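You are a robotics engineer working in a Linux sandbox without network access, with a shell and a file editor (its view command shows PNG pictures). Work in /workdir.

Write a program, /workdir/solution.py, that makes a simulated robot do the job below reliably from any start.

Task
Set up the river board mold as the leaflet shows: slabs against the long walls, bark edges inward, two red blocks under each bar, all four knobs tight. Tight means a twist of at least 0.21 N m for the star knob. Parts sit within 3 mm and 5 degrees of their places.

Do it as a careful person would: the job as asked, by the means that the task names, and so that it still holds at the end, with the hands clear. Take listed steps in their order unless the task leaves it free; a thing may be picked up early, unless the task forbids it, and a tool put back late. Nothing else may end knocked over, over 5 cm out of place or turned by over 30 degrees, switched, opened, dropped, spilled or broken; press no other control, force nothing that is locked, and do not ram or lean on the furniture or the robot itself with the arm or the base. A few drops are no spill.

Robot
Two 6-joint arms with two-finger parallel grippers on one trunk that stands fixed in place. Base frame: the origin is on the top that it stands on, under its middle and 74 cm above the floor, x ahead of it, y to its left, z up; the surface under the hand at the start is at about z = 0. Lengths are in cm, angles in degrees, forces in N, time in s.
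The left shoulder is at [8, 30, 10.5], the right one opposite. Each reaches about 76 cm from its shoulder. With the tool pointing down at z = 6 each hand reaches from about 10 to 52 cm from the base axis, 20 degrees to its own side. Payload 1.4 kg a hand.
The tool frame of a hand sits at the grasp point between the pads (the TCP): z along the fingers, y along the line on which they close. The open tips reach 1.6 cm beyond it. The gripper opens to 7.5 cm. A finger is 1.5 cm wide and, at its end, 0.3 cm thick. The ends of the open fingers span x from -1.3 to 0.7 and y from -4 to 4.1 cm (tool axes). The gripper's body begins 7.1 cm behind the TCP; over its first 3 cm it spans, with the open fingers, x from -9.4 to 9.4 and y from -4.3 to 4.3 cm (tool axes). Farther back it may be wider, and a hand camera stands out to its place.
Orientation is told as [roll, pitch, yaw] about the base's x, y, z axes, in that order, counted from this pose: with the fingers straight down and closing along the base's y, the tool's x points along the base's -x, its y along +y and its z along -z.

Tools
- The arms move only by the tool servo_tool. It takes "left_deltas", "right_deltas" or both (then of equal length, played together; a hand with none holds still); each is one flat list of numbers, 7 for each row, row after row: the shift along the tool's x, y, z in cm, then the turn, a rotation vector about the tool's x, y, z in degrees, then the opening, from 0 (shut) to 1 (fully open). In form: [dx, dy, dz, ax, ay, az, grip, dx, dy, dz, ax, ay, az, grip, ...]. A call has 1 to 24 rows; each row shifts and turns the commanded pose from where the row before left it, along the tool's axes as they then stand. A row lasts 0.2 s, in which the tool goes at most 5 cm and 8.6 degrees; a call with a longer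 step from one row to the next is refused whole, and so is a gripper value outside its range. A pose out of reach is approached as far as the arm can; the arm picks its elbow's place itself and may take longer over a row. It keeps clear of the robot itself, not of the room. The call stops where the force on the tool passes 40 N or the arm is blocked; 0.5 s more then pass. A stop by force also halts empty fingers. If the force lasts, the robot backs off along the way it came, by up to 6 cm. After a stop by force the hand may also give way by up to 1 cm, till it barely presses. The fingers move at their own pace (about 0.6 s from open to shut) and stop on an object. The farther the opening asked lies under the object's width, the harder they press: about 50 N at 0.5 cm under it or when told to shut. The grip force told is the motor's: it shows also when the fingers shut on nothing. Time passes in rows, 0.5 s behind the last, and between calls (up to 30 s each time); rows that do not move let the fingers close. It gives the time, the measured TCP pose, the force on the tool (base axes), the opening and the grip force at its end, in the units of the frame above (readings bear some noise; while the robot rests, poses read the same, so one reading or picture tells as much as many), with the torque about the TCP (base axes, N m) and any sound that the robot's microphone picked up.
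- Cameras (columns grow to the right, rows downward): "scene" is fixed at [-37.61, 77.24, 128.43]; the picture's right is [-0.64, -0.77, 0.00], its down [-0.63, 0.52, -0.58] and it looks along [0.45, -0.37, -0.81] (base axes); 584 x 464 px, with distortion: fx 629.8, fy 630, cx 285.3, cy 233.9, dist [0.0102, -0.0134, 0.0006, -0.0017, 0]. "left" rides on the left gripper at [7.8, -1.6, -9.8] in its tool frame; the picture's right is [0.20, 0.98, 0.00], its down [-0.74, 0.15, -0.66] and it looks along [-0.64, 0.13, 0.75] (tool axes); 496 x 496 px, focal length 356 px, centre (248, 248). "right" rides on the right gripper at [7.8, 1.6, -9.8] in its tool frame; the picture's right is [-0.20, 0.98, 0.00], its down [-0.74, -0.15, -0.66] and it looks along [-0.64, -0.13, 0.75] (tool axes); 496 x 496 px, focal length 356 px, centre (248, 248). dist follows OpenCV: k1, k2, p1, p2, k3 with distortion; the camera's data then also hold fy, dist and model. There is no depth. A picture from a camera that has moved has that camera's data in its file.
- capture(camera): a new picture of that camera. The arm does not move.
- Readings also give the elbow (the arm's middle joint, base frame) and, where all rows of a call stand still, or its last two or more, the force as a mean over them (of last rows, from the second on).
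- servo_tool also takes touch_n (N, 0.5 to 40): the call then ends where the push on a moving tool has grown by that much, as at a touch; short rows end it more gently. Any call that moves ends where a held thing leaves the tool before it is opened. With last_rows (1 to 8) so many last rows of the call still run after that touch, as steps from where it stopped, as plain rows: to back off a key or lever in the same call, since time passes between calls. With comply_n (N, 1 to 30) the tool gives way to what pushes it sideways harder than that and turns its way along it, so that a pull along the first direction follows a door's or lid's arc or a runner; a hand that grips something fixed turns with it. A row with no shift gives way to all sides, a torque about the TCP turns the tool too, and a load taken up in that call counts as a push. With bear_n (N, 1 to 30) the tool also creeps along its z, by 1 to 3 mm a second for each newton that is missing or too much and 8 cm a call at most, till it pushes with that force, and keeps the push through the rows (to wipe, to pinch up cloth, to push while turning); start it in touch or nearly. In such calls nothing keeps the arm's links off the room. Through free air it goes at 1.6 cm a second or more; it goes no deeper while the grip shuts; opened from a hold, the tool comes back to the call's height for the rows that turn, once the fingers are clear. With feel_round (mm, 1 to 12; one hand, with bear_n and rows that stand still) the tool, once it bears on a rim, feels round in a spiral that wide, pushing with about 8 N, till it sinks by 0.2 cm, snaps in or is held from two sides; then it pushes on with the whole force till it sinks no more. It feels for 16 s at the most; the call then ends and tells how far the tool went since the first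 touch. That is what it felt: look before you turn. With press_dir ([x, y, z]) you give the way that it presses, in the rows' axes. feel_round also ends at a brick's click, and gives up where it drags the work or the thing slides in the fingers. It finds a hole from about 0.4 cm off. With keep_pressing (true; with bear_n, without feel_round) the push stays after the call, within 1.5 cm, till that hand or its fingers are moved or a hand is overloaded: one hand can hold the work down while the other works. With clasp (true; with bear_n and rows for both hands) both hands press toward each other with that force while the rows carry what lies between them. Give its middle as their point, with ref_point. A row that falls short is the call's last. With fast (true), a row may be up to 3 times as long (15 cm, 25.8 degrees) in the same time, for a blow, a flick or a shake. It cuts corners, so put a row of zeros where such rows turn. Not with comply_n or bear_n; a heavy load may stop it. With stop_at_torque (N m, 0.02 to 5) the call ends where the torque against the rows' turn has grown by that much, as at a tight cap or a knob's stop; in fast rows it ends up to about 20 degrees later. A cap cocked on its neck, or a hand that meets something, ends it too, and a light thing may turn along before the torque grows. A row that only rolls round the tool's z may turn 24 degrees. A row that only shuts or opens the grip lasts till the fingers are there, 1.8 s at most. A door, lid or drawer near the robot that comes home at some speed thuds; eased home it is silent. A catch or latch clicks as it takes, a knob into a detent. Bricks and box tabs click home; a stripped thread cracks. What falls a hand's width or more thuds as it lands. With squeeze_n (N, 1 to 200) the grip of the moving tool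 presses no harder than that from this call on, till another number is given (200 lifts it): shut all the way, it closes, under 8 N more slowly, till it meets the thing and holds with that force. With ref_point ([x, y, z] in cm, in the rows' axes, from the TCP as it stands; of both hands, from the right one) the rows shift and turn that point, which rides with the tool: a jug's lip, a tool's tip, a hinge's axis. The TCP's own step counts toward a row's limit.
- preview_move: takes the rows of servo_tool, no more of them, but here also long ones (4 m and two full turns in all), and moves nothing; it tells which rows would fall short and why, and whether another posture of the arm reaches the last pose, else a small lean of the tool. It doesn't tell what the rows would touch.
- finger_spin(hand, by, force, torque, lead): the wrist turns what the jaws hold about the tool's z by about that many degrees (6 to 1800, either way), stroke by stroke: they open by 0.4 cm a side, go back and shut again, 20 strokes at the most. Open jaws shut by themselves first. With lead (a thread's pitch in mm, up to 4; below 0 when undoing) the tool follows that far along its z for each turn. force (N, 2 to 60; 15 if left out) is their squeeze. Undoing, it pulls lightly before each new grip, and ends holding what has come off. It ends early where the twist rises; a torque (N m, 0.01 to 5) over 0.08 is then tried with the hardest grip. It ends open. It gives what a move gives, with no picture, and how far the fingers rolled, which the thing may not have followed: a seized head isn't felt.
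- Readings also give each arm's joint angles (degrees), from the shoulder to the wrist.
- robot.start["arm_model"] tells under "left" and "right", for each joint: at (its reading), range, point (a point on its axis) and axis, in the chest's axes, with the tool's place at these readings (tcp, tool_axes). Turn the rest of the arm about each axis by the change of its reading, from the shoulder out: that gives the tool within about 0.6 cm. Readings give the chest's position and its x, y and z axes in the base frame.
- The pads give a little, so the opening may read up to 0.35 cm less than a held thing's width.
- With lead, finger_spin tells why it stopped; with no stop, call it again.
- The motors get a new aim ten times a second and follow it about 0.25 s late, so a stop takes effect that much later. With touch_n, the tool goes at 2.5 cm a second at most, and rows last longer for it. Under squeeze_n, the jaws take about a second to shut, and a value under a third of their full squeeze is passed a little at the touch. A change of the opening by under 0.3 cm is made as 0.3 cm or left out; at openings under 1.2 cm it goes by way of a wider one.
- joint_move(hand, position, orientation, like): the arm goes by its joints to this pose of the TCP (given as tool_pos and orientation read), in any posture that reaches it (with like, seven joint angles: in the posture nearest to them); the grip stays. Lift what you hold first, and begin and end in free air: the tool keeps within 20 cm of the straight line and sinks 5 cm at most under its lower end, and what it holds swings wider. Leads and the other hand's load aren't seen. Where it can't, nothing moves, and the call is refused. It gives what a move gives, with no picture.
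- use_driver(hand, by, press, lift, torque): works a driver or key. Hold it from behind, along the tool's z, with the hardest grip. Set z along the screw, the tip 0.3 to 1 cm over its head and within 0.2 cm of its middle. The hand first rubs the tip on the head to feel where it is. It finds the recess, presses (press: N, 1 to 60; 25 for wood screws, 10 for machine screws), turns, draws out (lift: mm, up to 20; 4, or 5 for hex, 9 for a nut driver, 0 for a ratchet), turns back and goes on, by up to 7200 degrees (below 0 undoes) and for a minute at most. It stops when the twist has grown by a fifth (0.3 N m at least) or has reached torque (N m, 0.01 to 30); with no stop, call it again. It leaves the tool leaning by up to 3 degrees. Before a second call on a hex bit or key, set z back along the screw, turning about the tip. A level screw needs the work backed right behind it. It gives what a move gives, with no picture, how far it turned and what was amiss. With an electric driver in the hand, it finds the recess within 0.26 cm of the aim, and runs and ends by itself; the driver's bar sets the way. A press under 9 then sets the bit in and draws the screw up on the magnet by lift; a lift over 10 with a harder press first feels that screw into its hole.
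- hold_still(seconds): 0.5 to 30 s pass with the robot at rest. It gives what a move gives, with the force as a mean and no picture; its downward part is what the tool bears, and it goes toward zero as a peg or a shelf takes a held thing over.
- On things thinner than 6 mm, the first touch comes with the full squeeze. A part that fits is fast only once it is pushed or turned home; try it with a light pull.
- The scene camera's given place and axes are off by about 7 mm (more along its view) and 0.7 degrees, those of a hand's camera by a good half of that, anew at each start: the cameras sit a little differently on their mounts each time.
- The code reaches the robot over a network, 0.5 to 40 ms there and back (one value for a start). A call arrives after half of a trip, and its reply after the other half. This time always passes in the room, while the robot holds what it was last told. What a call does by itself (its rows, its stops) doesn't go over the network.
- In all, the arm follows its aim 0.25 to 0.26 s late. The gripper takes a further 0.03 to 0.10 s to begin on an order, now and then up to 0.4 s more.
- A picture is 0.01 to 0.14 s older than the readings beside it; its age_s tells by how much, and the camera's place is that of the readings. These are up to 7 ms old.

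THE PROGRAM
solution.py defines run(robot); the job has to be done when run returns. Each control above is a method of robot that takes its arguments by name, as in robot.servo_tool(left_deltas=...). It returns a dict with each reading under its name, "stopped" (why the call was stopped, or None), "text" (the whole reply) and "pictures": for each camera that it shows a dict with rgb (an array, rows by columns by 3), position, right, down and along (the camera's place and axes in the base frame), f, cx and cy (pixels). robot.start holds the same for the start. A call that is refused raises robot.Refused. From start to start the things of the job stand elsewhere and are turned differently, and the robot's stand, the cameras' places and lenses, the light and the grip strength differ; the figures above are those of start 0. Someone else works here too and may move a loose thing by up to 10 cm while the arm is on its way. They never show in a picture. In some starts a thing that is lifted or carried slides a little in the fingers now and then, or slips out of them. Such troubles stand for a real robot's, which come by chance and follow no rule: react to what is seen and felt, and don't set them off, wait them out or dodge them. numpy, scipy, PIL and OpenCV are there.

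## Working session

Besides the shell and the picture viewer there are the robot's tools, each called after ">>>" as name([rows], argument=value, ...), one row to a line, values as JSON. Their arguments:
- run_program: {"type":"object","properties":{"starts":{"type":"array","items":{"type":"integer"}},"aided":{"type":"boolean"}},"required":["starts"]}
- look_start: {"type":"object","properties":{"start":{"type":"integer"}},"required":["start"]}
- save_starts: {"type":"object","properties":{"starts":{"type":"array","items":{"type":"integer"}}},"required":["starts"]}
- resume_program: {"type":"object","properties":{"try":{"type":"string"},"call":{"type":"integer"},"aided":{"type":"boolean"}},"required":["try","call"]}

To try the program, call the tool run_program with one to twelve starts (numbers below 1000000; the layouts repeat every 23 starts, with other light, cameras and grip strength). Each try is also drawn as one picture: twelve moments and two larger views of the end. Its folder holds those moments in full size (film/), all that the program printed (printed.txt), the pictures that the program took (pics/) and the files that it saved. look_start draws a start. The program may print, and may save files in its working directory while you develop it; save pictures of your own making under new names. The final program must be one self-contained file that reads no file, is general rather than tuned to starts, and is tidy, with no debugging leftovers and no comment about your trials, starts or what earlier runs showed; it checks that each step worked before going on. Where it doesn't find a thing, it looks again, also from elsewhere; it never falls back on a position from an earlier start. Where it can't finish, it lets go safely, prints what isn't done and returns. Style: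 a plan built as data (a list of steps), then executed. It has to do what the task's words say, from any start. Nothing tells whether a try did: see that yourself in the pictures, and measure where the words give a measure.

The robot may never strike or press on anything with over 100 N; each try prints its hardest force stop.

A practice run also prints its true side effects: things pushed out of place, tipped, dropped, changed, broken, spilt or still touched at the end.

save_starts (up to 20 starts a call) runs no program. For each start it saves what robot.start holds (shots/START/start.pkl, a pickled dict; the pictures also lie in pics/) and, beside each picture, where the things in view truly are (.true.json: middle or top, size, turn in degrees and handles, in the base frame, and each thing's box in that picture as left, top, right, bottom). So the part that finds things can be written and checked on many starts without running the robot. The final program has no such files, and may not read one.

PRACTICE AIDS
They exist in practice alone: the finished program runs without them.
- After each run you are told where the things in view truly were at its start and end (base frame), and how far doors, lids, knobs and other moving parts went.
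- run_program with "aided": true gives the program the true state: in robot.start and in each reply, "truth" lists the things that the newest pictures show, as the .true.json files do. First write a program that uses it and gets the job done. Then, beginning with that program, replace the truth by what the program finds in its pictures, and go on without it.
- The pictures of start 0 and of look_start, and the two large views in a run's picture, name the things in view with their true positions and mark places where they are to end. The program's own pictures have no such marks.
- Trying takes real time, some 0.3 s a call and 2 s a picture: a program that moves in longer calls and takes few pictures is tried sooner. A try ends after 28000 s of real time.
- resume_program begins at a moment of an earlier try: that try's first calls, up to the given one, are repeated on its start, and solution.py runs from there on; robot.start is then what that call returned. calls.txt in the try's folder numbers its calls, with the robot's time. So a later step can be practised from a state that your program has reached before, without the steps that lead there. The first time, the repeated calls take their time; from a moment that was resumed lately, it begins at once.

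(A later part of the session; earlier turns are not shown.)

```bash
cd /workdir; cat src/p3_world.py
```

```text
# ---------------------------------------------------------------- pictures and the estimate of the world

class Reading:
    """What the motors of one arm tell."""

    def __init__(self, reply, hand, chain):
        self.hand = hand
        self.tool = pose(*reply[hand + "_tool_pos"], *rad(reply[hand + "_orientation"])) @ DOWN
        self.q = rad(np.array(reply[hand + "_joint angles"])[Chain.JOINTS])
        self.opening = reply[hand + "_grip_width"]
        self.squeeze = reply[hand + "_grasp_force"]
        self.force = np.array(reply[hand + "_ft_force"])
        _, self.points, self.axes = chain.forward(self.q)


def colour_masks(rgb):
    """Where a picture has the colour of the table and of each kind of part. The fingers serve as a grey card."""
    logs = np.log(cv2.GaussianBlur(rgb.astype(np.float32), (0, 0), 0.9) + 4)
    tints = logs - logs[..., 1:2]
    red, _, blue = np.moveaxis(tints - np.median(tints[400:460, 20:-20], axis=(0, 1)), 2, 0)
    table = (blue - red > 0.25) & (blue - red < 1.0) & (blue > 0.1) & (blue < 0.5)
    light = np.exp(logs[..., 1] - np.median(logs[table, 1] if table.sum() > 3000 else logs[..., 1]))
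    grey = ~table & (np.abs(red) < 0.2) & (np.abs(blue) < 0.25)
    dark = ~table & (light < 0.85) & (np.abs(red) < 0.3) & (np.abs(blue) < 0.35)
    wood = (red > 0.02) & (red < 0.55) & (blue > -0.65) & (red - blue > 0.2)
    masks = {"table": table, "base": grey & (light > 0.7), "long wall": grey & (light > 1.0),
             "bar": grey & (light > 0.7), "end wall": (blue < -0.7) & (red < 0.5),
             "walnut slab": wood & (light < 1.15) | dark, "maple slab": wood & (light > 0.95),
             "block": (red > 0.45) & (blue > -0.55), "knob": dark & grey, "white": grey & (light > 1.2)}
    return {name: mask.astype(np.uint8) for name, mask in masks.items()}


class View:
    """One picture of a hand's camera, with the reading of its arm."""

    def __init__(self, picture, reading):
        self.reading, self.rgb = reading, picture["rgb"]
        self.f, self.centre = picture["f"], np.array([picture["cx"], picture["cy"]]) - 0.5
        axes = np.array([picture["right"], picture["down"], picture["along"]]).T
        self.told = frame(Rotation.from_matrix(axes).as_matrix(), picture["position"])
        self.tone = cv2.GaussianBlur(np.sqrt(self.rgb.astype(np.float32) + 10), (0, 0), 0.6)
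        self.clear = np.ones(self.rgb.shape[:2], np.uint8)
        self.colours = colour_masks(self.rgb)

    def project(self, camera, points):
        local = carry(inverse(camera), points)
        return local[..., :2] / np.maximum(local[..., 2:], 0.5) * self.f + self.centre

    def paint(self, image, camera, points, value):
        pixels = np.clip(self.project(camera, points), -3000, 3000)
        cv2.fillConvexPoly(image, cv2.convexHull(np.round(pixels).astype(np.int32)), value)

    def sample(self, image, pixels, outside=0):
        pixels = pixels.astype(np.float32)
        return cv2.remap(image, pixels[..., 0], pixels[..., 1], cv2.INTER_LINEAR, borderValue=outside)

    def edges(self, sight, reach):
        """Along each point's normal, the strength and the exact offset of the picture's edges, pixel by pixel."""
        offsets = np.arange(-reach - 2, reach + 3)
        line = sight.pixels[:, None] + sight.normals[:, None] * offsets[None, :, None]
        beside = sight.normals[:, None, ::-1] * [-1, 1]
        tone = sum(self.sample(self.tone, line + k * beside) for k in (-1.2, 0, 1.2)) / 3
        slope = np.linalg.norm(tone[:, 2:] - tone[:, :-2], axis=2)
        before, here, after = slope[:, :-2], slope[:, 1:-1], slope[:, 2:]
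        peak = (here >= before) & (here > after) & (self.sample(self.clear, line[:, 2:-2]) > 0)
        hollow = sight.outer[:, None] * self.sample(self.colours["table"], line[:, 2:-2] + 3 * sight.normals[:, None])
        shift = 0.5 * (before - after) / np.minimum(before - 2 * here + after, -1e-6)
        return peak * (1 - 0.8 * hollow) * here ** 2 / (here ** 2 + 0.55 ** 2), offsets[2:-2] + np.clip(shift, -0.5, 0.5)


class Part:
    """A thing of the kit. Its pose counts from its parent: None (the table), the base, or a hand's name.

    Its form is its kind while it stands upright.
    """

    def __init__(self, kind, slot, parent=None):
        self.kind, self.form, self.slot, self.parent = kind, kind, slot, parent
        self.forms = [form for form in (kind, "fallen " + kind) if form in SHAPES]
        self.known, self.seat, self.turned, self.done = False, None, 0.0, False

    @property
    def shape(self):
        return SHAPES[self.form]

    @property
    def handling(self):
        return HANDLING[self.form]


# Edge points in a picture. The normals of outer ones point into a loose part, where the table cannot show.
Sight = namedtuple("Sight", "pixels normals outer jacobian")

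# Spreads of an arm's errors: joint offsets, give under gravity, the foot's mount and the camera's mount.
ARM_SPREAD = np.r_[rad([0.7, 1.0, 1.2, 2.0, 2.0, 5.0]), rad([1.0, 1.0, 1.5]),
                   [0.5, 0.5, 0.3], rad([1.0, 1.0]), [0.3] * 3, rad([0.35] * 3)]
GLANCE_SPREAD = np.r_[[0.13] * 3, rad([0.35] * 3)]


class World:
    """A Kalman filter over the errors of the arms and cameras and the poses of all parts."""

    def __init__(self, kinds):
        spreads = []

        def slot(spread):
            spreads.extend(spread)
            return np.arange(len(spreads) - len(spread), len(spreads))

        self.slots = {"left": slot(ARM_SPREAD), "right": slot(ARM_SPREAD)}
        self.glance = slot(GLANCE_SPREAD)
        self.parts = [Part(kind, slot(np.zeros(6))) for kind in kinds]
        self.base = self.parts[0]
        self.x, self.P = np.zeros(len(spreads)), np.diag(np.square(spreads))
        self.random = np.random.default_rng(1)

    def reset(self, slot, values, spread):
        self.x[slot] = values
        self.P[slot, :] = self.P[:, slot] = 0
        self.loosen(slot, spread)

    def loosen(self, slot, spread):
        self.P[slot, slot] += np.square(spread)

    def put(self, part, parent, T, spread):
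        part.parent, part.known = parent, True
        self.reset(part.slot, numbers(T), spread)

    def arm_error(self, hand, points, axes, x):
        """The motion that takes the tool from where it is read to where it is."""
        values = x[self.slots[hand]]
        angles = values[:6].copy()
        angles[1:4] += values[6:9] * cross(axes[1:4], points[5] - points[1:4])[:, 2] / 30
        T = pose(*(points[0] + values[9:12]), *values[12:14]) @ pose(*-points[0])
        for point, axis, angle in zip(points, axes, angles):
            T = T @ hinge(point, axis, angle)
        return T

    def tool(self, reading, x=None):
        x = self.x if x is None else x
        return self.arm_error(reading.hand, reading.points, reading.axes, x) @ reading.tool @ pose(*x[self.glance])

    def camera(self, view, x=None):
        x = self.x if x is None else x
        mount = inverse(view.reading.tool) @ view.told @ pose(*x[self.slots[view.reading.hand][-6:]])
        return self.tool(view.reading, x) @ mount

    def place(self, part, reading=None, x=None):
        """The pose of a part in the base frame; a held part needs the reading of its arm."""
        x = self.x if x is None else x
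        T = pose(*x[part.slot])
        if isinstance(part.parent, str):
            return self.tool(reading, x) @ DOWN @ T
        return T if part.parent is None else self.place(part.parent, None, x) @ T

    def in_view(self, view):
        owners = (None, view.reading.hand, self.base if self.base.known else None)
        return [part for part in self.parts if part.known and part.parent in owners]

    def open(self, view):
        """Begins the work on a picture: each has a small error of its own, and the gripper hides some of it."""
        self.reset(self.glance, 0, GLANCE_SPREAD)
        view.clear[:] = 1
        camera = inverse(self.tool(view.reading)) @ self.camera(view)
        for hull in gripper_hulls(view.reading.opening):
            view.paint(view.clear, camera, hull, 0)
        view.clear = cv2.erode(view.clear, np.ones((9, 9), np.uint8), borderValue=0)

    def twists(self, function, slot):
        """How a pose moves with each number of the state: velocity of the origin, then of the turn."""
        back, G = inverse(function(self.x)), np.zeros((6, len(self.x)))
        for i in slot:
            x = self.x.copy()
            x[i] += 1e-5
            D = (function(x) @ back - np.eye(4)) * 1e5
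            G[:, i] = *D[:3, 3], D[2, 1], D[0, 2], D[1, 0]
        return G

    def constrain(self, function, slot, spread):
        """Takes in that a function of these numbers of the state is zero."""
        value, H = function(self.x), np.zeros(len(self.x))
        for i in slot:
            H[i] = (function(self.x + 1e-5 * (np.arange(len(H)) == i)) - value) * 1e5
        gain = self.P @ H / (H @ self.P @ H + spread ** 2)
        self.x, self.P = self.x - gain * value, self.P - np.outer(gain, H @ self.P)

    def hidden(self, view, eye, points, part, owner):
        """Which of a part's points lie behind another prism."""
        hidden = np.zeros(len(points), bool)
        for other in self.in_view(view):
            T = inverse(self.place(other, view.reading))
            start = carry(T, points)
            ray = carry(T, eye) - start + 1e-9
            for index, (low, high) in enumerate(other.shape.blocks):
                a, b = (low + 0.04 - start) / ray, (high - 0.04 - start) / ray
                enter, leave = np.minimum(a, b).max(axis=1), np.maximum(a, b).min(axis=1)
                hidden |= (enter < leave) & (leave > 0.01) & (enter < 1) & ((other is not part) | (owner != index))
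        return hidden

    def sight(self, view, parts):
        """The edge points that should show, and how each moves along its normal with the state."""
        camera = self.camera(view)
        eye = camera[:3, 3]
        own = np.r_[self.slots[view.reading.hand], self.glance]
        camera_twists = self.twists(lambda x: self.camera(view, x), own)
        found = []
        for part in parts:
            shape, T = part.shape, self.place(part, view.reading)
            rays = carry(inverse(T), eye) - shape.points
            rays /= np.linalg.norm(rays, axis=1, keepdims=True)
            margin = np.where(shape.backs[:, 2] < 0, 0.06, 0)
            show = (np.sum(rays * shape.fronts, axis=1) > margin) & (np.sum(rays * shape.backs, axis=1) < 0)
            points = carry(T, shape.points)
            show &= carry(inverse(camera), points)[:, 2] > 3
            show &= view.sample(view.clear, view.project(camera, points)[None])[0] > 0
            show[show] = ~self.hidden(view, eye, points[show], part, shape.owner[show])
            points = points[show]
            local, pixels = carry(inverse(camera), points), view.project(camera, points)
            along = view.project(camera, points + 0.01 * shape.tangents[show] @ T[:3, :3].T) - pixels
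            normals = along[:, ::-1] * [1, -1] / (np.linalg.norm(along, axis=1, keepdims=True) + 1e-12)
            slope = np.c_[normals, -np.sum(normals * local[:, :2], axis=1) / local[:, 2]] * view.f / local[:, 2:]
            slope = slope @ camera[:3, :3].T
            moved = np.r_[part.slot, own if isinstance(part.parent, str) else self.base.slot]
            twists = self.twists(lambda x: self.place(part, view.reading, x), moved) - camera_twists
            outer = (part.parent is None) & (shape.tangents[show, 2] == 0) & (shape.owner[show] == 0)
            found.append((pixels, normals, outer, np.c_[slope, cross(points, slope)] @ twists))
        return Sight(*map(np.concatenate, zip(*found)))

    def search(self, view, sight, root):
        """The change of the state, in units of its spread, that lays most edge points on edges of the picture."""
        J = sight.jacobian @ root
        values, modes = np.linalg.eigh(J.T @ J / len(J))
        keep = max(1, np.sum(values > 0.1))
        modes, typical = modes[:, ::-1][:, :keep], np.sqrt(values[::-1][:keep])
        moves = J @ modes
        reach = int(np.clip(3 * np.linalg.norm(moves, axis=1).max(), 6, 70))
        strength, _ = view.edges(sight, reach)
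        leverage = np.linalg.norm(moves / typical, axis=1) ** 1.5
        some = np.searchsorted(np.cumsum(leverage), (np.arange(200) + 0.5) / 200 * leverage.sum())
        moves, strength, rows = moves[some], strength[some].astype(np.float32), np.arange(len(some))
        guesses, scale = np.zeros((1, keep)), 1.1
        for blur in [b for b in (14, 10, 7, 5, 3.5, 2.5, 1.8, 1.3, 1.0) if b < max(0.6 * typical[0], 1.9)]:
            span = np.arange(-int(3 * blur), int(3 * blur) + 1)
            padded = np.pad(strength, ((0, 0), (span[-1], span[-1])))
            score = np.max([np.exp(-0.5 * (s / blur) ** 2) * padded[:, i:i + strength.shape[1]]
                            for i, s in enumerate(span)], axis=0)
            score[:, [0, -1]] = 0
            for _ in range(2):
                children = np.repeat(guesses, 1800 // len(guesses), axis=0)
                guesses = np.r_[guesses, children + scale * self.random.standard_normal(children.shape)]
                columns = np.clip(np.rint(guesses @ moves.T).astype(int) + reach, 0, 2 * reach)
                merit = score[rows, columns].mean(axis=1) - 0.004 * np.sum(guesses ** 2, axis=1)
                guesses = guesses[np.argsort(-merit)[:60]]
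                scale = np.minimum(0.5, 0.5 * blur / typical)
        return modes @ guesses[0]

    def match(self, view, parts, least=0.45, few=14):
        """Fits the parts' edges to the picture and returns the share that agrees (None if too few should show).

        The state takes the result over only when that share is at least the one asked for.
        """
        before = self.x.copy()
        sight = self.sight(view, parts)
        if len(sight.pixels) < few:
            return None
        values, vectors = np.linalg.eigh(self.P)
        root = vectors[:, values > 1e-11] * np.sqrt(values[values > 1e-11])
        change = self.search(view, sight, root)
        for widths in ((3.0, 2.0, 1.5), (1.5, 1.0, 0.8, 0.8)):
            self.x = before + root @ change
            sight = self.sight(view, parts)
            if len(sight.pixels) < few:
                self.x = before
                return None
            J, start = sight.jacobian @ root, change
            strength, offsets = view.edges(sight, 9)
            rows = np.arange(len(J))
            for width in widths:
                misses = offsets - (J @ (change - start))[:, None]
                weights = strength * np.exp(-0.5 * (misses / width) ** 2)
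                best = weights.argmax(axis=1)
                weight = weights[rows, best] / (1.0 + len(J) / 60)
                information = np.eye(len(change)) + J.T @ (J * weight[:, None])
                change = np.linalg.solve(information, J.T @ (weight * (offsets[rows, best] + J @ start)))
        leverage = np.sum(J @ np.linalg.inv(np.eye(len(change)) + J.T @ J / 60) * J, axis=1) ** 0.75 + 1e-9
        share = np.average(np.max((strength > 0.25) * (np.abs(misses) < 1.3), axis=1), weights=leverage)
        if share < least:
            self.x = before
        else:
            self.x, self.P = before + root @ change, root @ np.linalg.solve(information, root.T)
        return share

    def follow(self, view, parts, spreads, least):
        """Matches parts of which the first may have moved, by the least of these spreads that explains the picture.

        Tells whether they show (None if too little of them should).
        """
        x, P = self.x.copy(), self.P.copy()
        best, shown = (least, x, P), None
        for spread in spreads:
            self.x, self.P = x.copy(), P.copy()
            self.loosen(parts[0].slot, spread)
            share = self.match(view, parts, least)
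            print('   follow',parts[0].kind,share and round(share,2),spread[0])  #DEV
            if share is not None:
                if share >= best[0] + 0.07 * bool(shown):
                    best = (share, self.x, self.P)
                shown = best[1] is not x
                if share > 0.88:
                    break
        _, self.x, self.P = best
        return shown

    def match_fingers(self, view):
        """Finds how the camera sits on its mount from the open fingers in its picture."""
        hand = view.reading.hand
        self.open(view)
        view.clear[:] = 1
        return self.match(view, [Part(hand + " fingers", np.arange(0), hand)], least=0.55)

    def propose(self, view, part, T, spread):
        """Puts a part where this picture seems to show it: that place shares the camera's error."""
        G = self.twists(lambda x: self.camera(view, x), np.r_[self.slots[view.reading.hand], self.glance])
        ray, shifts = T[:3, 3] - self.camera(view)[:3, 3], G[:3].T + cross(G[3:].T, T[:3, 3])
        J = np.vstack([(shifts - shifts[:, 2:] * ray / ray[2]).T, 0 * G[3:5], G[5]])
        self.put(part, None, T, spread)
        A = np.eye(len(self.x))
        A[part.slot] += J
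        self.P = A @ self.P @ A.T

    def choose(self, view, part, poses, spread, least):
        """Tries a part at each of these poses, and keeps the one that fits the picture best, if any fits."""
        best = before = (least, self.x.copy(), self.P.copy(), part.parent, part.known)
        for T in poses:
            self.x, self.P = before[1].copy(), before[2].copy()
            self.propose(view, part, T, spread)
            share = self.match(view, [part]) or 0
            if share > best[0]:
                best = (share, self.x, self.P, None, True)
        _, self.x, self.P, part.parent, part.known = best
        return best is not before
```

```bash
cd /workdir; cat src/p4_find.py src/p5_arm.py
```

```text
# ---------------------------------------------------------------- finding the parts and what else stands about

CELL = 0.35
FLAT = np.r_[0, 0, 0.03, rad(0.1), rad(0.1), 0]


def lying(shift, angle):
    """The spread of the pose of a part that lies flat."""
    return FLAT + [shift, shift, 0, 0, 0, angle]


def stencils(shape, yaw):
    """Weights for the inside of a part's footprint and for a rim round it, in which its ends count more."""
    half = (shape.high - shape.low) / 2
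    steps = CELL * np.arange(-int((np.linalg.norm(half) + 2) / CELL), int((np.linalg.norm(half) + 2) / CELL) + 1)
    local = np.abs(np.dstack(np.meshgrid(steps, steps)) @ pose(yaw=yaw)[:2, :2])
    beyond = np.linalg.norm(local, axis=2) - half[1] if shape.round else np.max(local - half, axis=2)
    margin = min(0.6, 0.1 + 0.2 * half[1])
    core = beyond < -margin
    rim = (beyond > margin) * (beyond < margin + 0.8) * (1 + 3 * (local[..., 0] > half[0]) * (not shape.round))
    return core / core.sum(), rim / rim.sum()


def unexplained(world, view, skip=None):
    """The part of a picture that neither the gripper nor a known part takes up."""
    free, camera = view.clear.copy(), world.camera(view)
    for part in world.in_view(view):
        for prism in part.shape.prisms if part is not skip else ():
            corners = [(*corner, z) for corner in prism.outline for z in (prism.bottom, prism.top)]
            view.paint(free, camera, carry(world.place(part, view.reading), corners), 0)
    return free


def vacant(world, view, part):
    """Whether a picture shows bare table where a part is taken to lie."""
    shape = part.shape
    core = shape.points[(shape.points[:, 2] == shape.height) & (shape.owner == 0)] * [0.7, 0.5, 1]
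    pixels = view.project(world.camera(view), carry(world.place(part), core))[None]
    seen = view.sample(view.clear, pixels) > 0
    return seen.mean() > 0.5 and view.sample(view.colours["table"], pixels)[seen].mean() > 0.6


def candidates(world, view, part, centre, radius, least):
    """Poses on the table near a point at which a part's colour fills its outline and the table shows round it."""
    shape, camera = part.shape, world.camera(view)
    steps = np.arange(-radius - shape.high[0] - 2, radius + shape.high[0] + 2, CELL)
    xs, ys = np.meshgrid(centre[0] + steps, centre[1] + steps)
    top, foot = (view.project(camera, np.dstack([xs, ys, 0 * xs + z])) for z in (shape.height, 0.1))
    seen = view.sample(unexplained(world, view, part), top).astype(np.float32)
    table = np.maximum(*(view.sample(view.colours["table"], pixels) for pixels in (top, foot))).astype(np.float32)
    filled = view.sample(view.colours[part.kind], top) * (1 - table)
    if np.sum(filled * seen) * CELL ** 2 < 0.4 * np.prod(shape.high - shape.low):
        return []
    evidence = seen * (filled - 0.5), seen * (table - 0.5)
    yaws = [0.0] if shape.round else np.linspace(0, np.pi, 45, endpoint=False)
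    scores = [sum(cv2.filter2D(image, -1, kernel, borderType=cv2.BORDER_CONSTANT)
                  for image, kernel in zip(evidence, stencils(shape, yaw))) for yaw in yaws]
    best, turned = np.max(scores, axis=0), np.argmax(scores, axis=0)
    best[np.hypot(xs - centre[0], ys - centre[1]) > radius] = 0
    best = cv2.GaussianBlur(best, (3, 3), 0.5)
    found = []
    while len(found) < 4 and best.max() > least:
        at = np.unravel_index(best.argmax(), best.shape)
        found.append(pose(xs[at], ys[at], yaw=yaws[turned[at]]))
        local = carry(inverse(found[-1]), np.dstack([xs, ys, 0 * xs]))
        best[np.all(np.abs(local[..., :2]) < 2 * shape.high, axis=2)] = 0
    return found


def discover(world, view, part, least, centre=None, radius=38.0):
    """Looks for a part all over a picture, or near a point. Tells whether it was found."""
    centre = world.camera(view)[:2, 3] if centre is None else centre
    turns = {2 * np.pi: (0, np.pi), np.pi / 3: (0, np.pi / 6)}.get(part.shape.period, (0,))
    spread = lying(0.6, rad(10 if part.kind == "knob" else 2.5))
    return any(world.choose(view, part, [T @ pose(yaw=yaw) for yaw in turns], spread, least=0.7)
               for T in candidates(world, view, part, centre, radius, least - 0.25 * (part is world.base)))


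def rediscover(world, view, part, centre=None, radius=38.0):
    """Like discover, for a part that may have fallen over."""
    before = part.form
    for part.form in part.forms:
        if discover(world, view, part, 0.62, centre, radius):
            return True
    part.form = before
    return False


class Room:
    """A map of the table: where it is bare, and where things stand that are not of the kit."""

    ORIGIN, SIZE, STEP = np.array([-20.0, -65.0]), (360, 220), 0.5
    LOW, TALL = 2.5, 10.6

    def __init__(self):
        rows, columns = np.indices(self.SIZE)
        self.grid = self.ORIGIN + self.STEP * np.dstack([columns, rows])
        self.bare, self.covered, self.white, self.seen = np.zeros((4, *self.SIZE))
        self.gaps = {}

    def add(self, world, view):
        camera, free = world.camera(view), unexplained(world, view)
        low, high = (view.project(camera, np.dstack([self.grid, np.full(self.SIZE, z)])) for z in (0.0, self.TALL - 0.4))
        near = np.linalg.norm(self.grid - camera[:2, 3], axis=2) < 1.3 * camera[2, 3]
        table, shown = view.sample(view.colours["table"], low), view.sample(cv2.erode(free, None, iterations=3), low)
        self.bare += near * shown * table
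        self.covered += near * shown * (1 - table)
        self.seen += near * view.sample(free, high)
        self.white += near * view.sample(free * view.colours["white"], high)

    def finish(self, world):
        """Flat things only hide the table. Tall ones, the paint jars and the leaflet, are white at a jar's height."""
        def tidy(mask, width):
            disc = cv2.getStructuringElement(cv2.MORPH_ELLIPSE, (width, width))
            return cv2.morphologyEx(mask.astype(np.uint8), cv2.MORPH_OPEN, disc)

        for part in world.parts:
            if part.known and part.parent is None:
                local = carry(inverse(world.place(part)), np.dstack([self.grid, np.zeros(self.SIZE)]))[..., :2]
                self.bare += 100 * np.all((local > part.shape.low - 0.8) & (local < part.shape.high + 0.8), axis=2)
        low = tidy((self.covered > 0) & (self.bare == 0), 5)
        tall = tidy((self.covered >= self.bare) & (self.white > 0.7 * self.seen), 7) * cv2.dilate(low, None, iterations=9)
        self.gaps = {height: self.STEP * (cv2.distanceTransform(1 - mask, cv2.DIST_L2, 5) - 1)
                     for height, mask in ((self.LOW, low), (self.TALL, tall))}

    def cells(self, points):
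        columns, rows = np.rint((points[:, :2] - self.ORIGIN) / self.STEP).astype(int).T
        return np.clip(rows, 0, self.SIZE[0] - 1), np.clip(columns, 0, self.SIZE[1] - 1)


# ---------------------------------------------------------------- moving an arm

ROW_SHIFT, ROW_TURN, ROWS_A_CALL = 3.5, rad(8), 24
DITHER = rad([1.0, 1.5, -1.5, 1.9, 1.9, 2.4])
DEAD_BAND, MOST_SAG = rad(0.4), rad(1.2)
# An elbow that is straighter than this leads the hand less exactly.
BENT = rad(28)
FULL_SQUEEZE, LIGHT_SQUEEZE = 200, 4


class Trouble(Exception):
    """A step did not go as planned."""


class Arm:
    """One arm. Its aim is the commanded pose, in the terms of the readings; all other poses are true ones."""

    def __init__(self, robot, hand, world):
        self.robot, self.hand, self.world = robot, hand, world
        self.chain = Chain(robot.start, hand)
        self.reading = Reading(robot.start, hand, self.chain)
        self.aim, self.opening, self.held, self.grasp = self.reading.tool, FULLY_OPEN, None, None

    def tool(self):
        return self.world.tool(self.reading)

    def truly(self, q):
        T, points, axes = self.chain.forward(q)
        return self.world.arm_error(self.hand, points, axes, self.world.x) @ T

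    def reckon(self, T):
        """What is read when the tool is at T: the pose, the joint angles and the room that they leave."""
        read, (q, room) = T, self.chain.solve(T)
        for _ in range(2 if room > -0.3 else 0):
            error = self.world.arm_error(self.hand, *self.chain.forward(q)[1:], self.world.x)
            read = inverse(error) @ T @ inverse(pose(*self.world.x[self.world.glance]))
            q, room = self.chain.solve(read, q)
        return read, q, room

    def narrow_limits(self):
        """A joint whose reading is off meets one end of its range early."""
        offsets = 1.4 * self.world.x[self.world.slots[self.hand][:6]]
        self.chain.limits -= np.c_[np.minimum(offsets, 0), np.maximum(offsets, 0)]

    def lifted(self, q, height):
        """A posture with the hand higher: straight up as far as it reaches, then by tipping the whole arm back."""
        T = self.chain.forward(q)[0]
        for share in (1, 0.66, 0.33):
            higher, room = self.chain.solve(raised(T, share * height), q)
            if room > rad(2) and higher[2] > min(BENT, q[2] - rad(3)):
                break
        else:
            higher, share = q, 0
        return higher - [0, min(0.5, (1 - share) * height / np.linalg.norm(T[:2, 3] - self.chain.foot)), 0, 0, 0, 0]

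    def note(self, reply):
        self.reading = Reading(reply, self.hand, self.chain)
        if reply["stopped"]:
            self.aim = self.reading.tool
        return reply["stopped"]

    def play(self, aims, pace=ROW_SHIFT, **options):
        """Leads the aim through these poses, and returns why it was stopped, if it was."""
        poses = [self.aim]
        for aim in aims:
            last = poses[-1]
            distance, angle = apart(last, aim)
            count = int(max(distance / pace, angle / ROW_TURN)) + 1
            poses += [blend(last, aim, (i + 1) / count) for i in range(count)]
        for first in range(0, len(poses) - 1, ROWS_A_CALL):
            chunk, rows = poses[first:first + ROWS_A_CALL + 1], []
            for before, after in zip(chunk, chunk[1:]):
                step = inverse(before) @ after
                rows += [*step[:3, 3], *np.degrees(turn_vector(step[:3, :3])), self.opening / FULLY_OPEN]
            self.aim = chunk[-1]
            stop = self.note(self.robot.servo_tool(**{self.hand + "_deltas": [float(v) for v in rows]}, **options))
            if stop:
                return stop
        return None

    def joint_path(self, postures):
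        """Postures in short steps, from that of the aim through the given ones."""
        path = [self.chain.solve(self.aim, self.reading.q)[0]]
        for q in postures:
            last = path[-1]
            count = int(np.max(np.abs(q - last) / rad([4, 3.5, 4, 6, 6, 6.5]))) + 1
            path += [last + (q - last) * (i + 1) / count for i in range(count)]
        return path

    def go(self, aims, pace=ROW_SHIFT, **options):
        stop = self.play(aims, pace, **options)
        if stop:
            raise Trouble(f"the {self.hand} arm was stopped: {stop}")

    def swing(self, postures):
        """Goes through free air. What the joints then miss beyond their friction is taken out of later aims."""
        self.go([self.chain.forward(q)[0] for q in self.joint_path(postures)[1:]])
        miss = np.abs(postures[-1] - self.chain.solve(self.reading.tool, self.reading.q)[0]).max()
        print('   excess %.1f'%np.degrees(miss)) if miss>MOST_SAG else 0  #DEV
        self.aim = blend(self.reading.tool, self.aim, MOST_SAG / max(miss, MOST_SAG))
        if miss > rad(15):
            raise Trouble(f"the {self.hand} arm fell short")

    def lift(self, height):
        self.swing([self.lifted(self.joint_path([])[0], height)])

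    def glide(self, T, pace=1.5):
        """Takes the tool to a pose along a straight line."""
        self.go([self.reckon(T)[0]], pace)

    def shaken(self, aims, sizes):
        """The aims with a to and fro of all joints laid over them, which frees the joints from their friction."""
        q = self.chain.solve(aims[0], self.reading.q)[0]
        back = inverse(self.chain.forward(q)[0])
        return [aim @ back @ self.chain.forward(q + size * DITHER)[0] for aim, size in zip(aims, sizes)]

    def settle(self, T, within=0.1, touching=False):
        """Brings the tool to rest at a pose, till the readings agree with it. Returns the distance that is left.

        Each joint's aim leads by what its friction holds back. A miss that lasts is put down to sag, which later
        aims allow for as well, unless the tool may be touching something.
        """
        wanted, goal, _ = self.reckon(T)
        sag = np.zeros(6)
        for again in range(9):
            q = self.chain.solve(self.reading.tool, self.reading.q)[0]
            lead = DEAD_BAND * np.clip((goal - q) / rad(0.2), -1, 1)
            if again:
                sag = np.clip(sag + np.clip(0.5 * (goal - q), -DEAD_BAND, DEAD_BAND), -MOST_SAG, MOST_SAG)
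            stations = [q, goal] if apart(wanted, self.reading.tool)[0] > 0.7 else [goal]
            self.go([self.chain.forward(station + lead + sag)[0] for station in stations], 0.8)
            distance, angle = apart(wanted, self.reading.tool)
            print('   settle %s %s' % (10*(self.reading.tool-wanted)[:3,3], np.degrees(turn_vector(self.reading.tool[:3,:3]@wanted[:3,:3].T))))  #DEV
            if distance + 6 * angle < within * (1 + 0.05 * again ** 2) or again > 2 and distance > 0.6:
                break
        if distance < 0.25 and not touching:
            self.aim = self.chain.forward(goal + lead)[0]
        return distance

    def grip(self, opening, squeeze=FULL_SQUEEZE):
        self.opening = opening
        self.go([self.aim], squeeze_n=squeeze)

    def holds(self, part):
        return abs(self.reading.opening - part.handling.width) < 0.36

    def picture(self):
        view = View(self.robot.capture(camera=self.hand)["pictures"][self.hand], self.reading)
        self.world.open(view)
        return view
```

```bash
cd /workdir; cat src/p6_plan.py src/p8_run.py wrap.py t22.py
```

```text
# ---------------------------------------------------------------- choosing grasps, stopovers and paths

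# The robot's own camera pole and the feet of its arms: x, y, radius, height.
POSTS = ((0, 0, 5.0, 80), (6, 30, 4.8, 13.5), (6, -30, 4.8, 13.5))
# The room that the robot keeps round an upper arm, between a forearm and the pole, and round a parked arm.
UPPER_ARM_ROOM, POLE_ROOM, PARKED_ROOM = 5.1, 8.0, 10.5
PITCHES = rad([0, -12, -22, -30, -36, 15, 28])
HOVER = 0.5

# Shares of a path's way and of its wrist roll: rolling all along, or only in the middle of the way.
STAGES = ([(0, 0), (1, 1)], [(0, 0), (0.3, 0), (0.7, 1), (1, 1)])

# A way to take a part: the tool's pose in the part's frame before and after the fingers shut, and their opening.
Take = namedtuple("Take", "arm approach grasp opening worth")

# A turn of a knob: the tool's first pose over the seat, the angle, and the opening for the way back.
Stroke = namedtuple("Stroke", "tool angle opening")
TWIST_STEP = rad(7.5)


def alike(part, T):
    """The poses that are as good as T, by the part's symmetry."""
    return [T @ pose(yaw=yaw) for yaw in np.arange(0, 2 * np.pi - 0.01, part.shape.period or np.pi / 6)]


def grasps(part, pitch):
    handling = part.handling
    height = handling.tip + 0.55 * np.cos(pitch) + 0.6 * abs(np.sin(pitch))
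    spins = np.arange(0, 2 * np.pi - 0.01, min(np.pi, part.shape.period or np.pi / 6))
    return [pose(*handling.middle, height, 0, pitch, spin) @ DOWN @ pose(z=0.55 - FINGER_TIP) for spin in spins]


def rolled(part, grasp, roll):
    """A grasp tipped about a thin part's length. The part tips with it as the fingers shut."""
    pivot = part.handling.tip + 1.0
    return pose(z=pivot + 1.2 * abs(np.sin(roll)), roll=roll) @ pose(z=-pivot) @ grasp


def drawn_back(T):
    """A leaning tool's pose, drawn back along the table."""
    return pose(*-3.5 * T[:2, 2]) @ T


class Planner:
    """Judges poses and paths against the arms' reach and against all that stands on the table."""

    def __init__(self, world, room, arms):
        self.world, self.room, self.arms = world, room, arms
        self.missed = []

    def clearance(self, points, radii=0.0, skip=None):
        """The least gap between these balls and anything but the table and the part to be skipped."""
        z, cells = points[:, 2], self.room.cells(points)
        columns = [(gaps[cells], height) for height, gaps in self.room.gaps.items()]
        columns += [(np.hypot(points[:, 0] - x, points[:, 1] - y) - radius, height) for x, y, radius, height in POSTS]
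        gaps = [np.maximum(beside, z - height) for beside, height in columns]
        for part in self.world.parts:
            if part.known and part is not skip and not isinstance(part.parent, str):
                local = carry(inverse(self.world.place(part)), points)
                if np.hypot(local[:, 0], local[:, 1]).min() < part.shape.high[0] + 9:
                    gaps += [np.maximum(low - local, local - high).max(axis=1) for low, high in part.shape.blocks]
        return np.min(np.array(gaps) - radii)

    def hand_clearance(self, arm, T, opening, skip=None):
        points, radii = gripper_balls(arm.hand, round(opening, 1))
        return self.clearance(carry(T, points), radii, skip)

    def body_clearance(self, arm, q, opening):
        """The least gap that a posture leaves beyond the room which the robot keeps round its own parts."""
        T, (foot, shoulder, elbow, wrist, *_), _ = arm.chain.forward(q)
        points, radii = gripper_balls(arm.hand, round(opening, 1))
        points, other = carry(T, points), np.array([1, -0.9 * foot[1]])
        return min(np.min(from_segment(points, shoulder, elbow) - 0.6 * radii) - UPPER_ARM_ROOM,
                   from_segment(np.zeros((1, 2)), elbow[:2], wrist[:2])[0] - POLE_ROOM,
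                   np.min(np.linalg.norm(points[:, :2] - other, axis=1) - radii) - PARKED_ROOM)

    def ease(self, arm, T, opening, part):
        """How freely the hand can be at T and lift from there: 2 at best, 0 if it cannot."""
        _, q, room = arm.reckon(T)
        if room < rad(2) or not rad(10) < q[2] < rad(148):
            return 0
        if any(hand == arm.hand and np.dot(apart(T, tool), (1, 4)) < 1.5 for hand, tool in self.missed):
            return 0
        gap = min(self.hand_clearance(arm, at, opening, part) for at in (raised(T, 0.5), arm.truly(arm.lifted(q, 3))))
        gap = min(gap, self.body_clearance(arm, q, opening))
        spare = arm.chain.limits[5, 1] - abs(q[5])
        return (gap > 0.2) * (min(gap / 1.5, 1) + min(room / rad(7), spare / rad(20), 1)) * min((q[2] - rad(10)) / BENT, 1)

    def take_ease(self, arm, part, T):
        """The ease of taking a part with the tool at T, and the opening for it."""
        width = part.handling.width
        return max((self.ease(arm, T, opening, part) * worth, opening)
                   for opening, worth in ((min(width + 3.0, FULLY_OPEN), 1.0), (width + 1.6, 0.75)))

    def seat_ease(self, part, grasp, seat):
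        """The ease of bringing a part so held down onto its seat, and the best of the like poses there."""
        handling, arm = part.handling, self.arms["left"]
        best = (0, seat)
        for goal in alike(part, seat):
            T = self.world.place(self.world.base) @ goal @ grasp
            if arm.reckon(raised(T, handling.ledges[0] + HOVER + 0.2))[2] > rad(1.5):
                best = max(best, (self.ease(arm, T, handling.width + 0.6, part), goal), key=lambda option: option[0])
        return best

    def stroke(self, part, seat):
        """The longest turn that the hand can give a knob on this seat."""
        arm, centre = self.arms["left"], self.world.place(self.world.base) @ seat
        yaws = arm.chain.bearing(centre[:2, 3]) - heading(centre) + np.arange(16, -17, -1) * TWIST_STEP
        tools = [pose(z=0.3, yaw=yaw) @ grasps(part, 0)[0] for yaw in yaws]
        reached = [arm.reckon(raised(centre @ T, part.handling.ledges[0] + HOVER))[2] > rad(1.5) for T in tools]
        eases = {opening: np.array([self.ease(arm, centre @ T, opening, part) for T in tools]) * reached
                 for opening in (FULLY_OPEN, part.handling.width + 1.8)}
        for steps, opening in itertools.product((24, 16, 8, 6, 5), eases):
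            ease, first = max((eases[opening][i:i + steps + 1].min(), i) for i in range(len(tools) - steps))
            if ease:
                return Stroke(tools[first], steps * TWIST_STEP, opening)
        raise Trouble("the hand has no room to turn a knob")

    def stopovers(self, part, now, hand="left", farthest=41):
        """Free places on the table in reach of an arm, the nearest to a pose first."""
        foot = self.arms[hand].chain.foot
        yaws = [0.0] if part.shape.round else heading(now) + np.arange(12) * np.pi / 6
        spots = [pose(*(foot + radius * np.array([np.cos(bearing), np.sin(bearing)])), yaw=yaw)
                 for radius in range(25, farthest + 1, 4) for bearing in rad(np.arange(-84, 91, 6)) for yaw in yaws]
        spots.sort(key=lambda T: np.dot(apart(T, now), (1, 6)) + 0.6 * abs(np.linalg.norm(T[:2, 3] - foot) - 33))
        points = part.shape.points[part.shape.points[:, 2] == part.shape.height][::2] * [1, 1, 0]
        for T in spots:
            outline = carry(T, points)
            known = self.room.bare[self.room.cells(outline)] > 0
            if known.mean() > 0.8 and self.clearance(outline, skip=part) > (3.0 if part.shape.round else 2.0):
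                yield T

    def takes(self, part):
        """The ways to take a part from where it lies, the best first."""
        now, found = self.world.place(part), []
        for rolls in ([0], rad([-12, 12]), rad([-22, 22])) if part.form == "end wall" else ([0],):
            for roll, pitch, arm in itertools.product(rolls, PITCHES, self.arms.values()):
                for grasp in grasps(part, pitch):
                    approach = rolled(part, grasp, roll)
                    ease, opening = self.take_ease(arm, part, now @ approach)
                    found += [Take(arm, approach, grasp, opening, ease - 2 * abs(pitch))] if ease else []
            if found:
                break
        return sorted(found, key=lambda take: -take.worth)

    def tumble(self, part):
        """A take of a part that lies on its side, and a pose on the table from which it falls upright."""
        if part.form not in TIPPING:
            raise Trouble(f"the {part.kind} lies on its side")
        half, takes = part.shape.high[1], self.takes(part)
        tips = [pose(y=-side * half) @ hinge(np.array([0, side * half, 0]), np.eye(3)[0], -side * TIPPING[part.form])
                for side in (-1, 1)]
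        for wanted, arm in itertools.product((1.7, 0.6), self.arms.values()):
            own = [take for take in takes if take.arm is arm][:2]
            spots = self.stopovers(part, self.world.place(part), arm.hand, 61) if own else ()
            for spot, take, tip in itertools.product(spots, own, tips):
                T = spot @ tip @ take.grasp
                if all(self.ease(arm, at, part.handling.width + 0.5, part) > wanted for at in (T, drawn_back(T))):
                    return take, spot @ tip
        raise Trouble(f"no way to stand the {part.kind} up was found")

    def route(self, part, seats):
        """The next carry of a part: a take, and either the number of one of these seats or a stopover on the table."""
        left, takes = self.arms["left"], self.takes(part)
        steepest = np.cos(rad(5 if part.kind == "knob" else 25))
        for take in takes:
            if take.arm is left and -take.grasp[2, 2] > steepest and take.worth > min(0.6, takes[0].worth - 0.3):
                ease, index = max((self.seat_ease(part, take.grasp, seat)[0], i) for i, seat in enumerate(seats))
                if ease:
                    return take, index, None
        finals = [grasp for grasp in grasps(part, 0) if any(self.seat_ease(part, grasp, seat)[0] for seat in seats)]
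        for wanted in (1.6, 0.01) if takes and finals else ():
            for spot in self.stopovers(part, self.world.place(part)):
                if any(self.take_ease(left, part, spot @ grasp)[0] > wanted for grasp in finals):
                    for take, goal in itertools.product(takes[:3], alike(part, spot)):
                        if self.ease(take.arm, goal @ take.grasp, take.opening, part) > wanted:
                            return take, None, goal
        raise Trouble(f"no way to carry the {part.kind} was found")

    def path(self, arm, goal):
        """The postures through which an arm gets to the goal posture with room round its hand and load."""
        points, radii = gripper_balls(arm.hand, round(arm.opening, 1))
        if arm.held:
            load = carry(DOWN @ pose(*self.world.x[arm.held.slot]), arm.held.shape.points[::3])
            points, radii = np.r_[points, load], np.r_[radii, np.zeros(len(load))]
        options, ends = [], (arm.joint_path([])[0], goal)
        heights = [arm.truly(q)[2, 3] for q in ends]
        levels = [level for level in (0, 9, 11, 13, 15.5, 18, 21, 25, 30) if level == 0 or level > min(heights)]
        for stages, level in itertools.product(STAGES, levels):
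            first, last = (arm.lifted(q, max(0, level - height)) for q, height in zip(ends, heights))
            postures = [first + (last - first) * np.r_[[way] * 5, roll] for way, roll in stages] + [goal]
            clouds = [carry(arm.truly(q), points) for q in arm.joint_path(postures)]
            gaps = np.array([min(self.clearance(cloud, radii), np.min(cloud[:, 2] - radii) - 2.5) for cloud in clouds])
            ramps = [gaps[end] + 0.25 * np.array([np.abs(cloud - clouds[end]).max() for cloud in clouds]) for end in (0, -1)]
            shortfalls = np.maximum(np.minimum(2.2, np.minimum(*ramps)) - gaps, 0)
            if shortfalls.max() < 0.3:
                return postures
            options.append((np.sum(shortfalls ** 2), postures))
        print('  tight path %.2f'%min(o[0] for o in options))  #DEV
        return min(options, key=lambda option: option[0])[1]


# ---------------------------------------------------------------- the plan

# A step seats parts of these kinds: one skill gets a held part onto a seat, the other finishes and checks it.
Step = namedtuple("Step", "name kinds seats place finish")
ACROSS = np.pi / 2
TRIES = 5

PLAN = [
    Step("long walls over the studs", ["long wall"],
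         [pose(yaw=side) @ pose(0, STUD_Y, PLATE_TOP) for side in (0, np.pi)], Workshop.fit, Workshop.check),
    Step("end walls in the slots", ["end wall"],
         [pose(x, 0, PLATE_TOP, yaw=ACROSS) for x in (-SLOT_X, SLOT_X)], Workshop.fit, Workshop.check),
    Step("slabs against the long walls", ["walnut slab", "maple slab"],
         [pose(yaw=side) @ pose(0, WALL_FACE - SLAB_BACK - SLAB_GAP, PLATE_TOP) for side in (0, np.pi)],
         Workshop.lay_slab, Workshop.push_home),
    Step("blocks on the slabs", ["block"],
         [pose(x, y, SLAB_TOP) for x in (-STUD_X, STUD_X) for y in (-BLOCK_Y, BLOCK_Y)], Workshop.lay_block, Workshop.check),
    Step("bars over the studs", ["bar"],
         [pose(x, 0, WALL_TOP, yaw=ACROSS) for x in (-STUD_X, STUD_X)], Workshop.fit, Workshop.check),
    Step("knobs tight", ["knob"],
         [pose(x, y, BAR_TOP) for x in (-STUD_X, STUD_X) for y in (-STUD_Y, STUD_Y)], Workshop.start_thread, Workshop.tighten),
]


def carry_out(shop, step):
    """Seats the parts of one step, the nearest first, and tries again after a trouble. Tells whether all sit."""
    parts = [part for part in shop.world.parts if part.kind in step.kinds]
    failures = dict.fromkeys(parts, 0)
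    while not all(part.done for part in parts):
        checkpoint(shop)  #DEV
        part = min((part for part in parts if not part.done), key=lambda part: (failures[part], shop.remoteness(part)))
        if failures[part] == TRIES:
            return False
        try:
            if part.seat is None:
                free = [i for i in range(len(step.seats)) if all(other.seat != i for other in parts)]
                index = free[shop.fetch(part, [step.seats[i] for i in free])]
                step.place(shop, part, step.seats[index])
                part.seat = index
            step.finish(shop, part, step.seats[part.seat])
            part.done = True
        except (Trouble, shop.robot.Refused) as trouble:
            print(f"Trouble with the {part.kind}: {trouble}")
            failures[part] += 1
            checkpoint(shop,'trouble')  #DEV
            shop.recover()
    return True


def run(robot):
    np.set_printoptions(precision=2,suppress=True,linewidth=200)  #DEV
    shop, steps = Workshop(robot), list(PLAN)
    try:
        shop.survey()
        while steps and carry_out(shop, steps[0]):
            steps.pop(0)
        shop.park()
    except (Trouble, robot.Refused) as trouble:
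        print("Trouble:", trouble)
        shop.recover()
    print("Not done: " + "; ".join(step.name for step in steps) if steps else "The mold is set up.")
    FINAL(shop)  #DEV


# ======== DEV WRAPPER
import pickle as _pk, time as _tm, traceback as _tb
def _pack(r):
    r=dict(r);r.pop('truth',None) if False else None
    if r.get('pictures'): r['pictures']={k:dict(p,rgb=cv2.imencode('.png',p['rgb'])[1]) for k,p in r['pictures'].items()}
    return r
class _Log:
    def __init__(s,robot): s.robot=robot;s.start=robot.start;s.Refused=robot.Refused;s.log=[('start',{},_pack(robot.start))];s.t=0
    def __getattr__(s,name):
        def f(**k):
            t=_tm.time()
            try: r=getattr(s.robot,name)(**k)
            except s.Refused as e: s.log.append((name,k,str(e)));raise
            s.t+=_tm.time()-t;s.log.append((name,k,_pack(r)));return r
        return f
_run=run
def run(robot):
    L=_Log(robot);t=_tm.time()
    try: _run(L)
    except SystemExit: pass
    except Exception: print(_tb.format_exc()[-500:])
    _flush();_pk.dump(_VIEWS,open('views.pkl','wb'));_pk.dump(L.log,open('log.pkl','wb'))
    print('calls',len(L.log),'pics',sum(l[0]=='capture' for l in L.log),'real %.0f robot %.0f'%(_tm.time()-t,L.t))
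    _print(' | '.join(_SUM if len(_SUM)<13 else _SUM[:8]+['...%d'%len(_SUM)]+_SUM[-4:]))
_SUM=[];_lines=[];_print=print
def print(*a,**k):
    """everything goes to full.txt; only the last lines reach the tool's reply"""
    t=' '.join(map(str,a));open('full.txt','a').write(t+'\n')
    if not t.startswith(' '): _SUM.append(t[:110])
# ---- checkpoints for resume_program
RESUME=globals().get('RESUME')
def checkpoint(shop,tag=''):
    W=shop.world;n=len(shop.robot.log)-1+_BASE[0]
    ix=lambda p: W.parts.index(p) if isinstance(p,Part) else p
    S=dict(x=W.x,P=W.P,parts=[(ix(p.parent),p.known,p.seat,{k:v for k,v in vars(p).items() if k not in('parent','known','seat','shape','slot','kind')}) for p in W.parts],room={k:v for k,v in vars(shop.room).items() if k!='grid'},
           arms={h:dict(aim=a.aim,opening=a.opening,held=ix(a.held),grasp=a.grasp,chain=vars(a.chain),reading=vars(a.reading)) for h,a in shop.arms.items()})
    import zlib;open('state_%d.pkl'%n,'wb').write(zlib.compress(_pk.dumps(S)))
    print(' == checkpoint',n,tag,'t=%.0f'%next(l[2]['time_s'] for l in shop.robot.log[::-1] if isinstance(l[2],dict) and 'time_s' in l[2]))
_BASE=[0]
def restore(robot,blob):
    import zlib;S=_pk.loads(zlib.decompress(blob))
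    shop=Workshop.__new__(Workshop);shop.robot=robot;W=shop.world=World(KIT);shop.room=Room();vars(shop.room).update(S['room'])
    W.x,W.P=S['x'],S['P'];px=lambda i: W.parts[i] if isinstance(i,int) else i
    for p,(a,k,s,e) in zip(W.parts,S['parts']): p.parent,p.known,p.seat=px(a),k,s;vars(p).update(e)
    shop.arms={}
    for h,d in S['arms'].items():
        a=shop.arms[h]=Arm.__new__(Arm);a.robot,a.hand,a.world=robot,h,W
        a.chain=Chain.__new__(Chain);vars(a.chain).update(d['chain']);a.reading=Reading.__new__(Reading);vars(a.reading).update(d['reading'])
        a.grasp=d.get('grasp');a.aim,a.opening,a.held=d['aim'],d['opening'],px(d['held'])
    shop.left=shop.arms['left'];shop.planner=Planner(W,shop.room,shop.arms)
    return shop
if RESUME:
    import base64;_BASE[0]=RESUME[0];_W=Workshop
    def _new(robot):
        global Workshop
        Workshop=_W;s=restore(robot,base64.b64decode(RESUME[1]));s.survey=lambda:None;return s
    Workshop=_new
# ---- the estimate after each picture, for rp.py
_VIEWS=[];_PEND=[]
def _flush():
    while _PEND:
        i,arm,v=_PEND.pop();W=arm.world
        _VIEWS.append((i,arm.hand,W.x.copy(),W.P.astype('float32'),[(W.parts.index(p.parent) if isinstance(p.parent,Part) else p.parent,p.known and p.form) for p in W.parts],vars(v.reading)))
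_pic,_play=Arm.picture,Arm.play
def _picture(self):
    _flush();v=_pic(self);_PEND.append((len(self.robot.log)-1,self,v));print('    [pic %d]'%len(_VIEWS));return v
def _playing(self,*a,**k): _flush();return _play(self,*a,**k)
Arm.picture,Arm.play=_picture,_playing
# ---- truth, in aided runs
_NAMES={'mold base':'base','long white wall':'long wall','yellow end wall':'end wall','clamp bar':'bar','dark walnut slab':'walnut slab','pale maple slab':'maple slab','red block':'block','star knob':'knob'}
def _things(r):
    T=r.get('truth') if isinstance(r,dict) else None
    return (T['things'] if isinstance(T,dict) else T) or []
def TRU(shop,part,goal):
    T=_things(shop.robot.log[-1][2]);b=[t for l in shop.robot.log[::-1][:60] for t in _things(l[2]) if t['name']=='mold base']
    c=[t for t in T if _NAMES.get(t['name'])==part.kind]
    if not b or not c: return ''
    B=pose(*b[0]['centre'][:2],0,yaw=rad(b[0]['yaw']))
    B=min((B,B@pose(yaw=np.pi)),key=lambda A:apart(A,shop.world.place(shop.world.base))[1])
    return 'true',min((10*(carry(inverse(B@goal),t['centre'])-[0,0,part.shape.height/2]) for t in c),key=np.linalg.norm)
def FINAL(shop): pass
from dev import *
import zlib
def offline(run,n):
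    g=dict(globals());g['RESUME']=None;src=open('wrap.py').read();exec(src[src.index('_BASE=[0]'):src.index('if RESUME:')].replace('_pk','pickle'),g)
    return g['restore'](None,open(glob.glob(f'/workdir/runs/{run}/state_{n}.pkl')[-1],'rb').read())
if __name__=='__main__':
    S=offline('015_start3',237);W=S.world;P=S.planner;part=W.parts[4];print(part.kind,numbers(W.place(part)),numbers(W.place(W.base)))
    print(len(P.takes(part)))
    for seat in PLAN[2].seats:
        for g in grasps(part,0):
            T=W.place(W.base)@seat@g;_,q,room=S.left.reckon(T)
            print(P.seat_ease(part,g,seat)[0],np.degrees(q),P.hand_clearance(S.left,T,3.67+.6,part))
```

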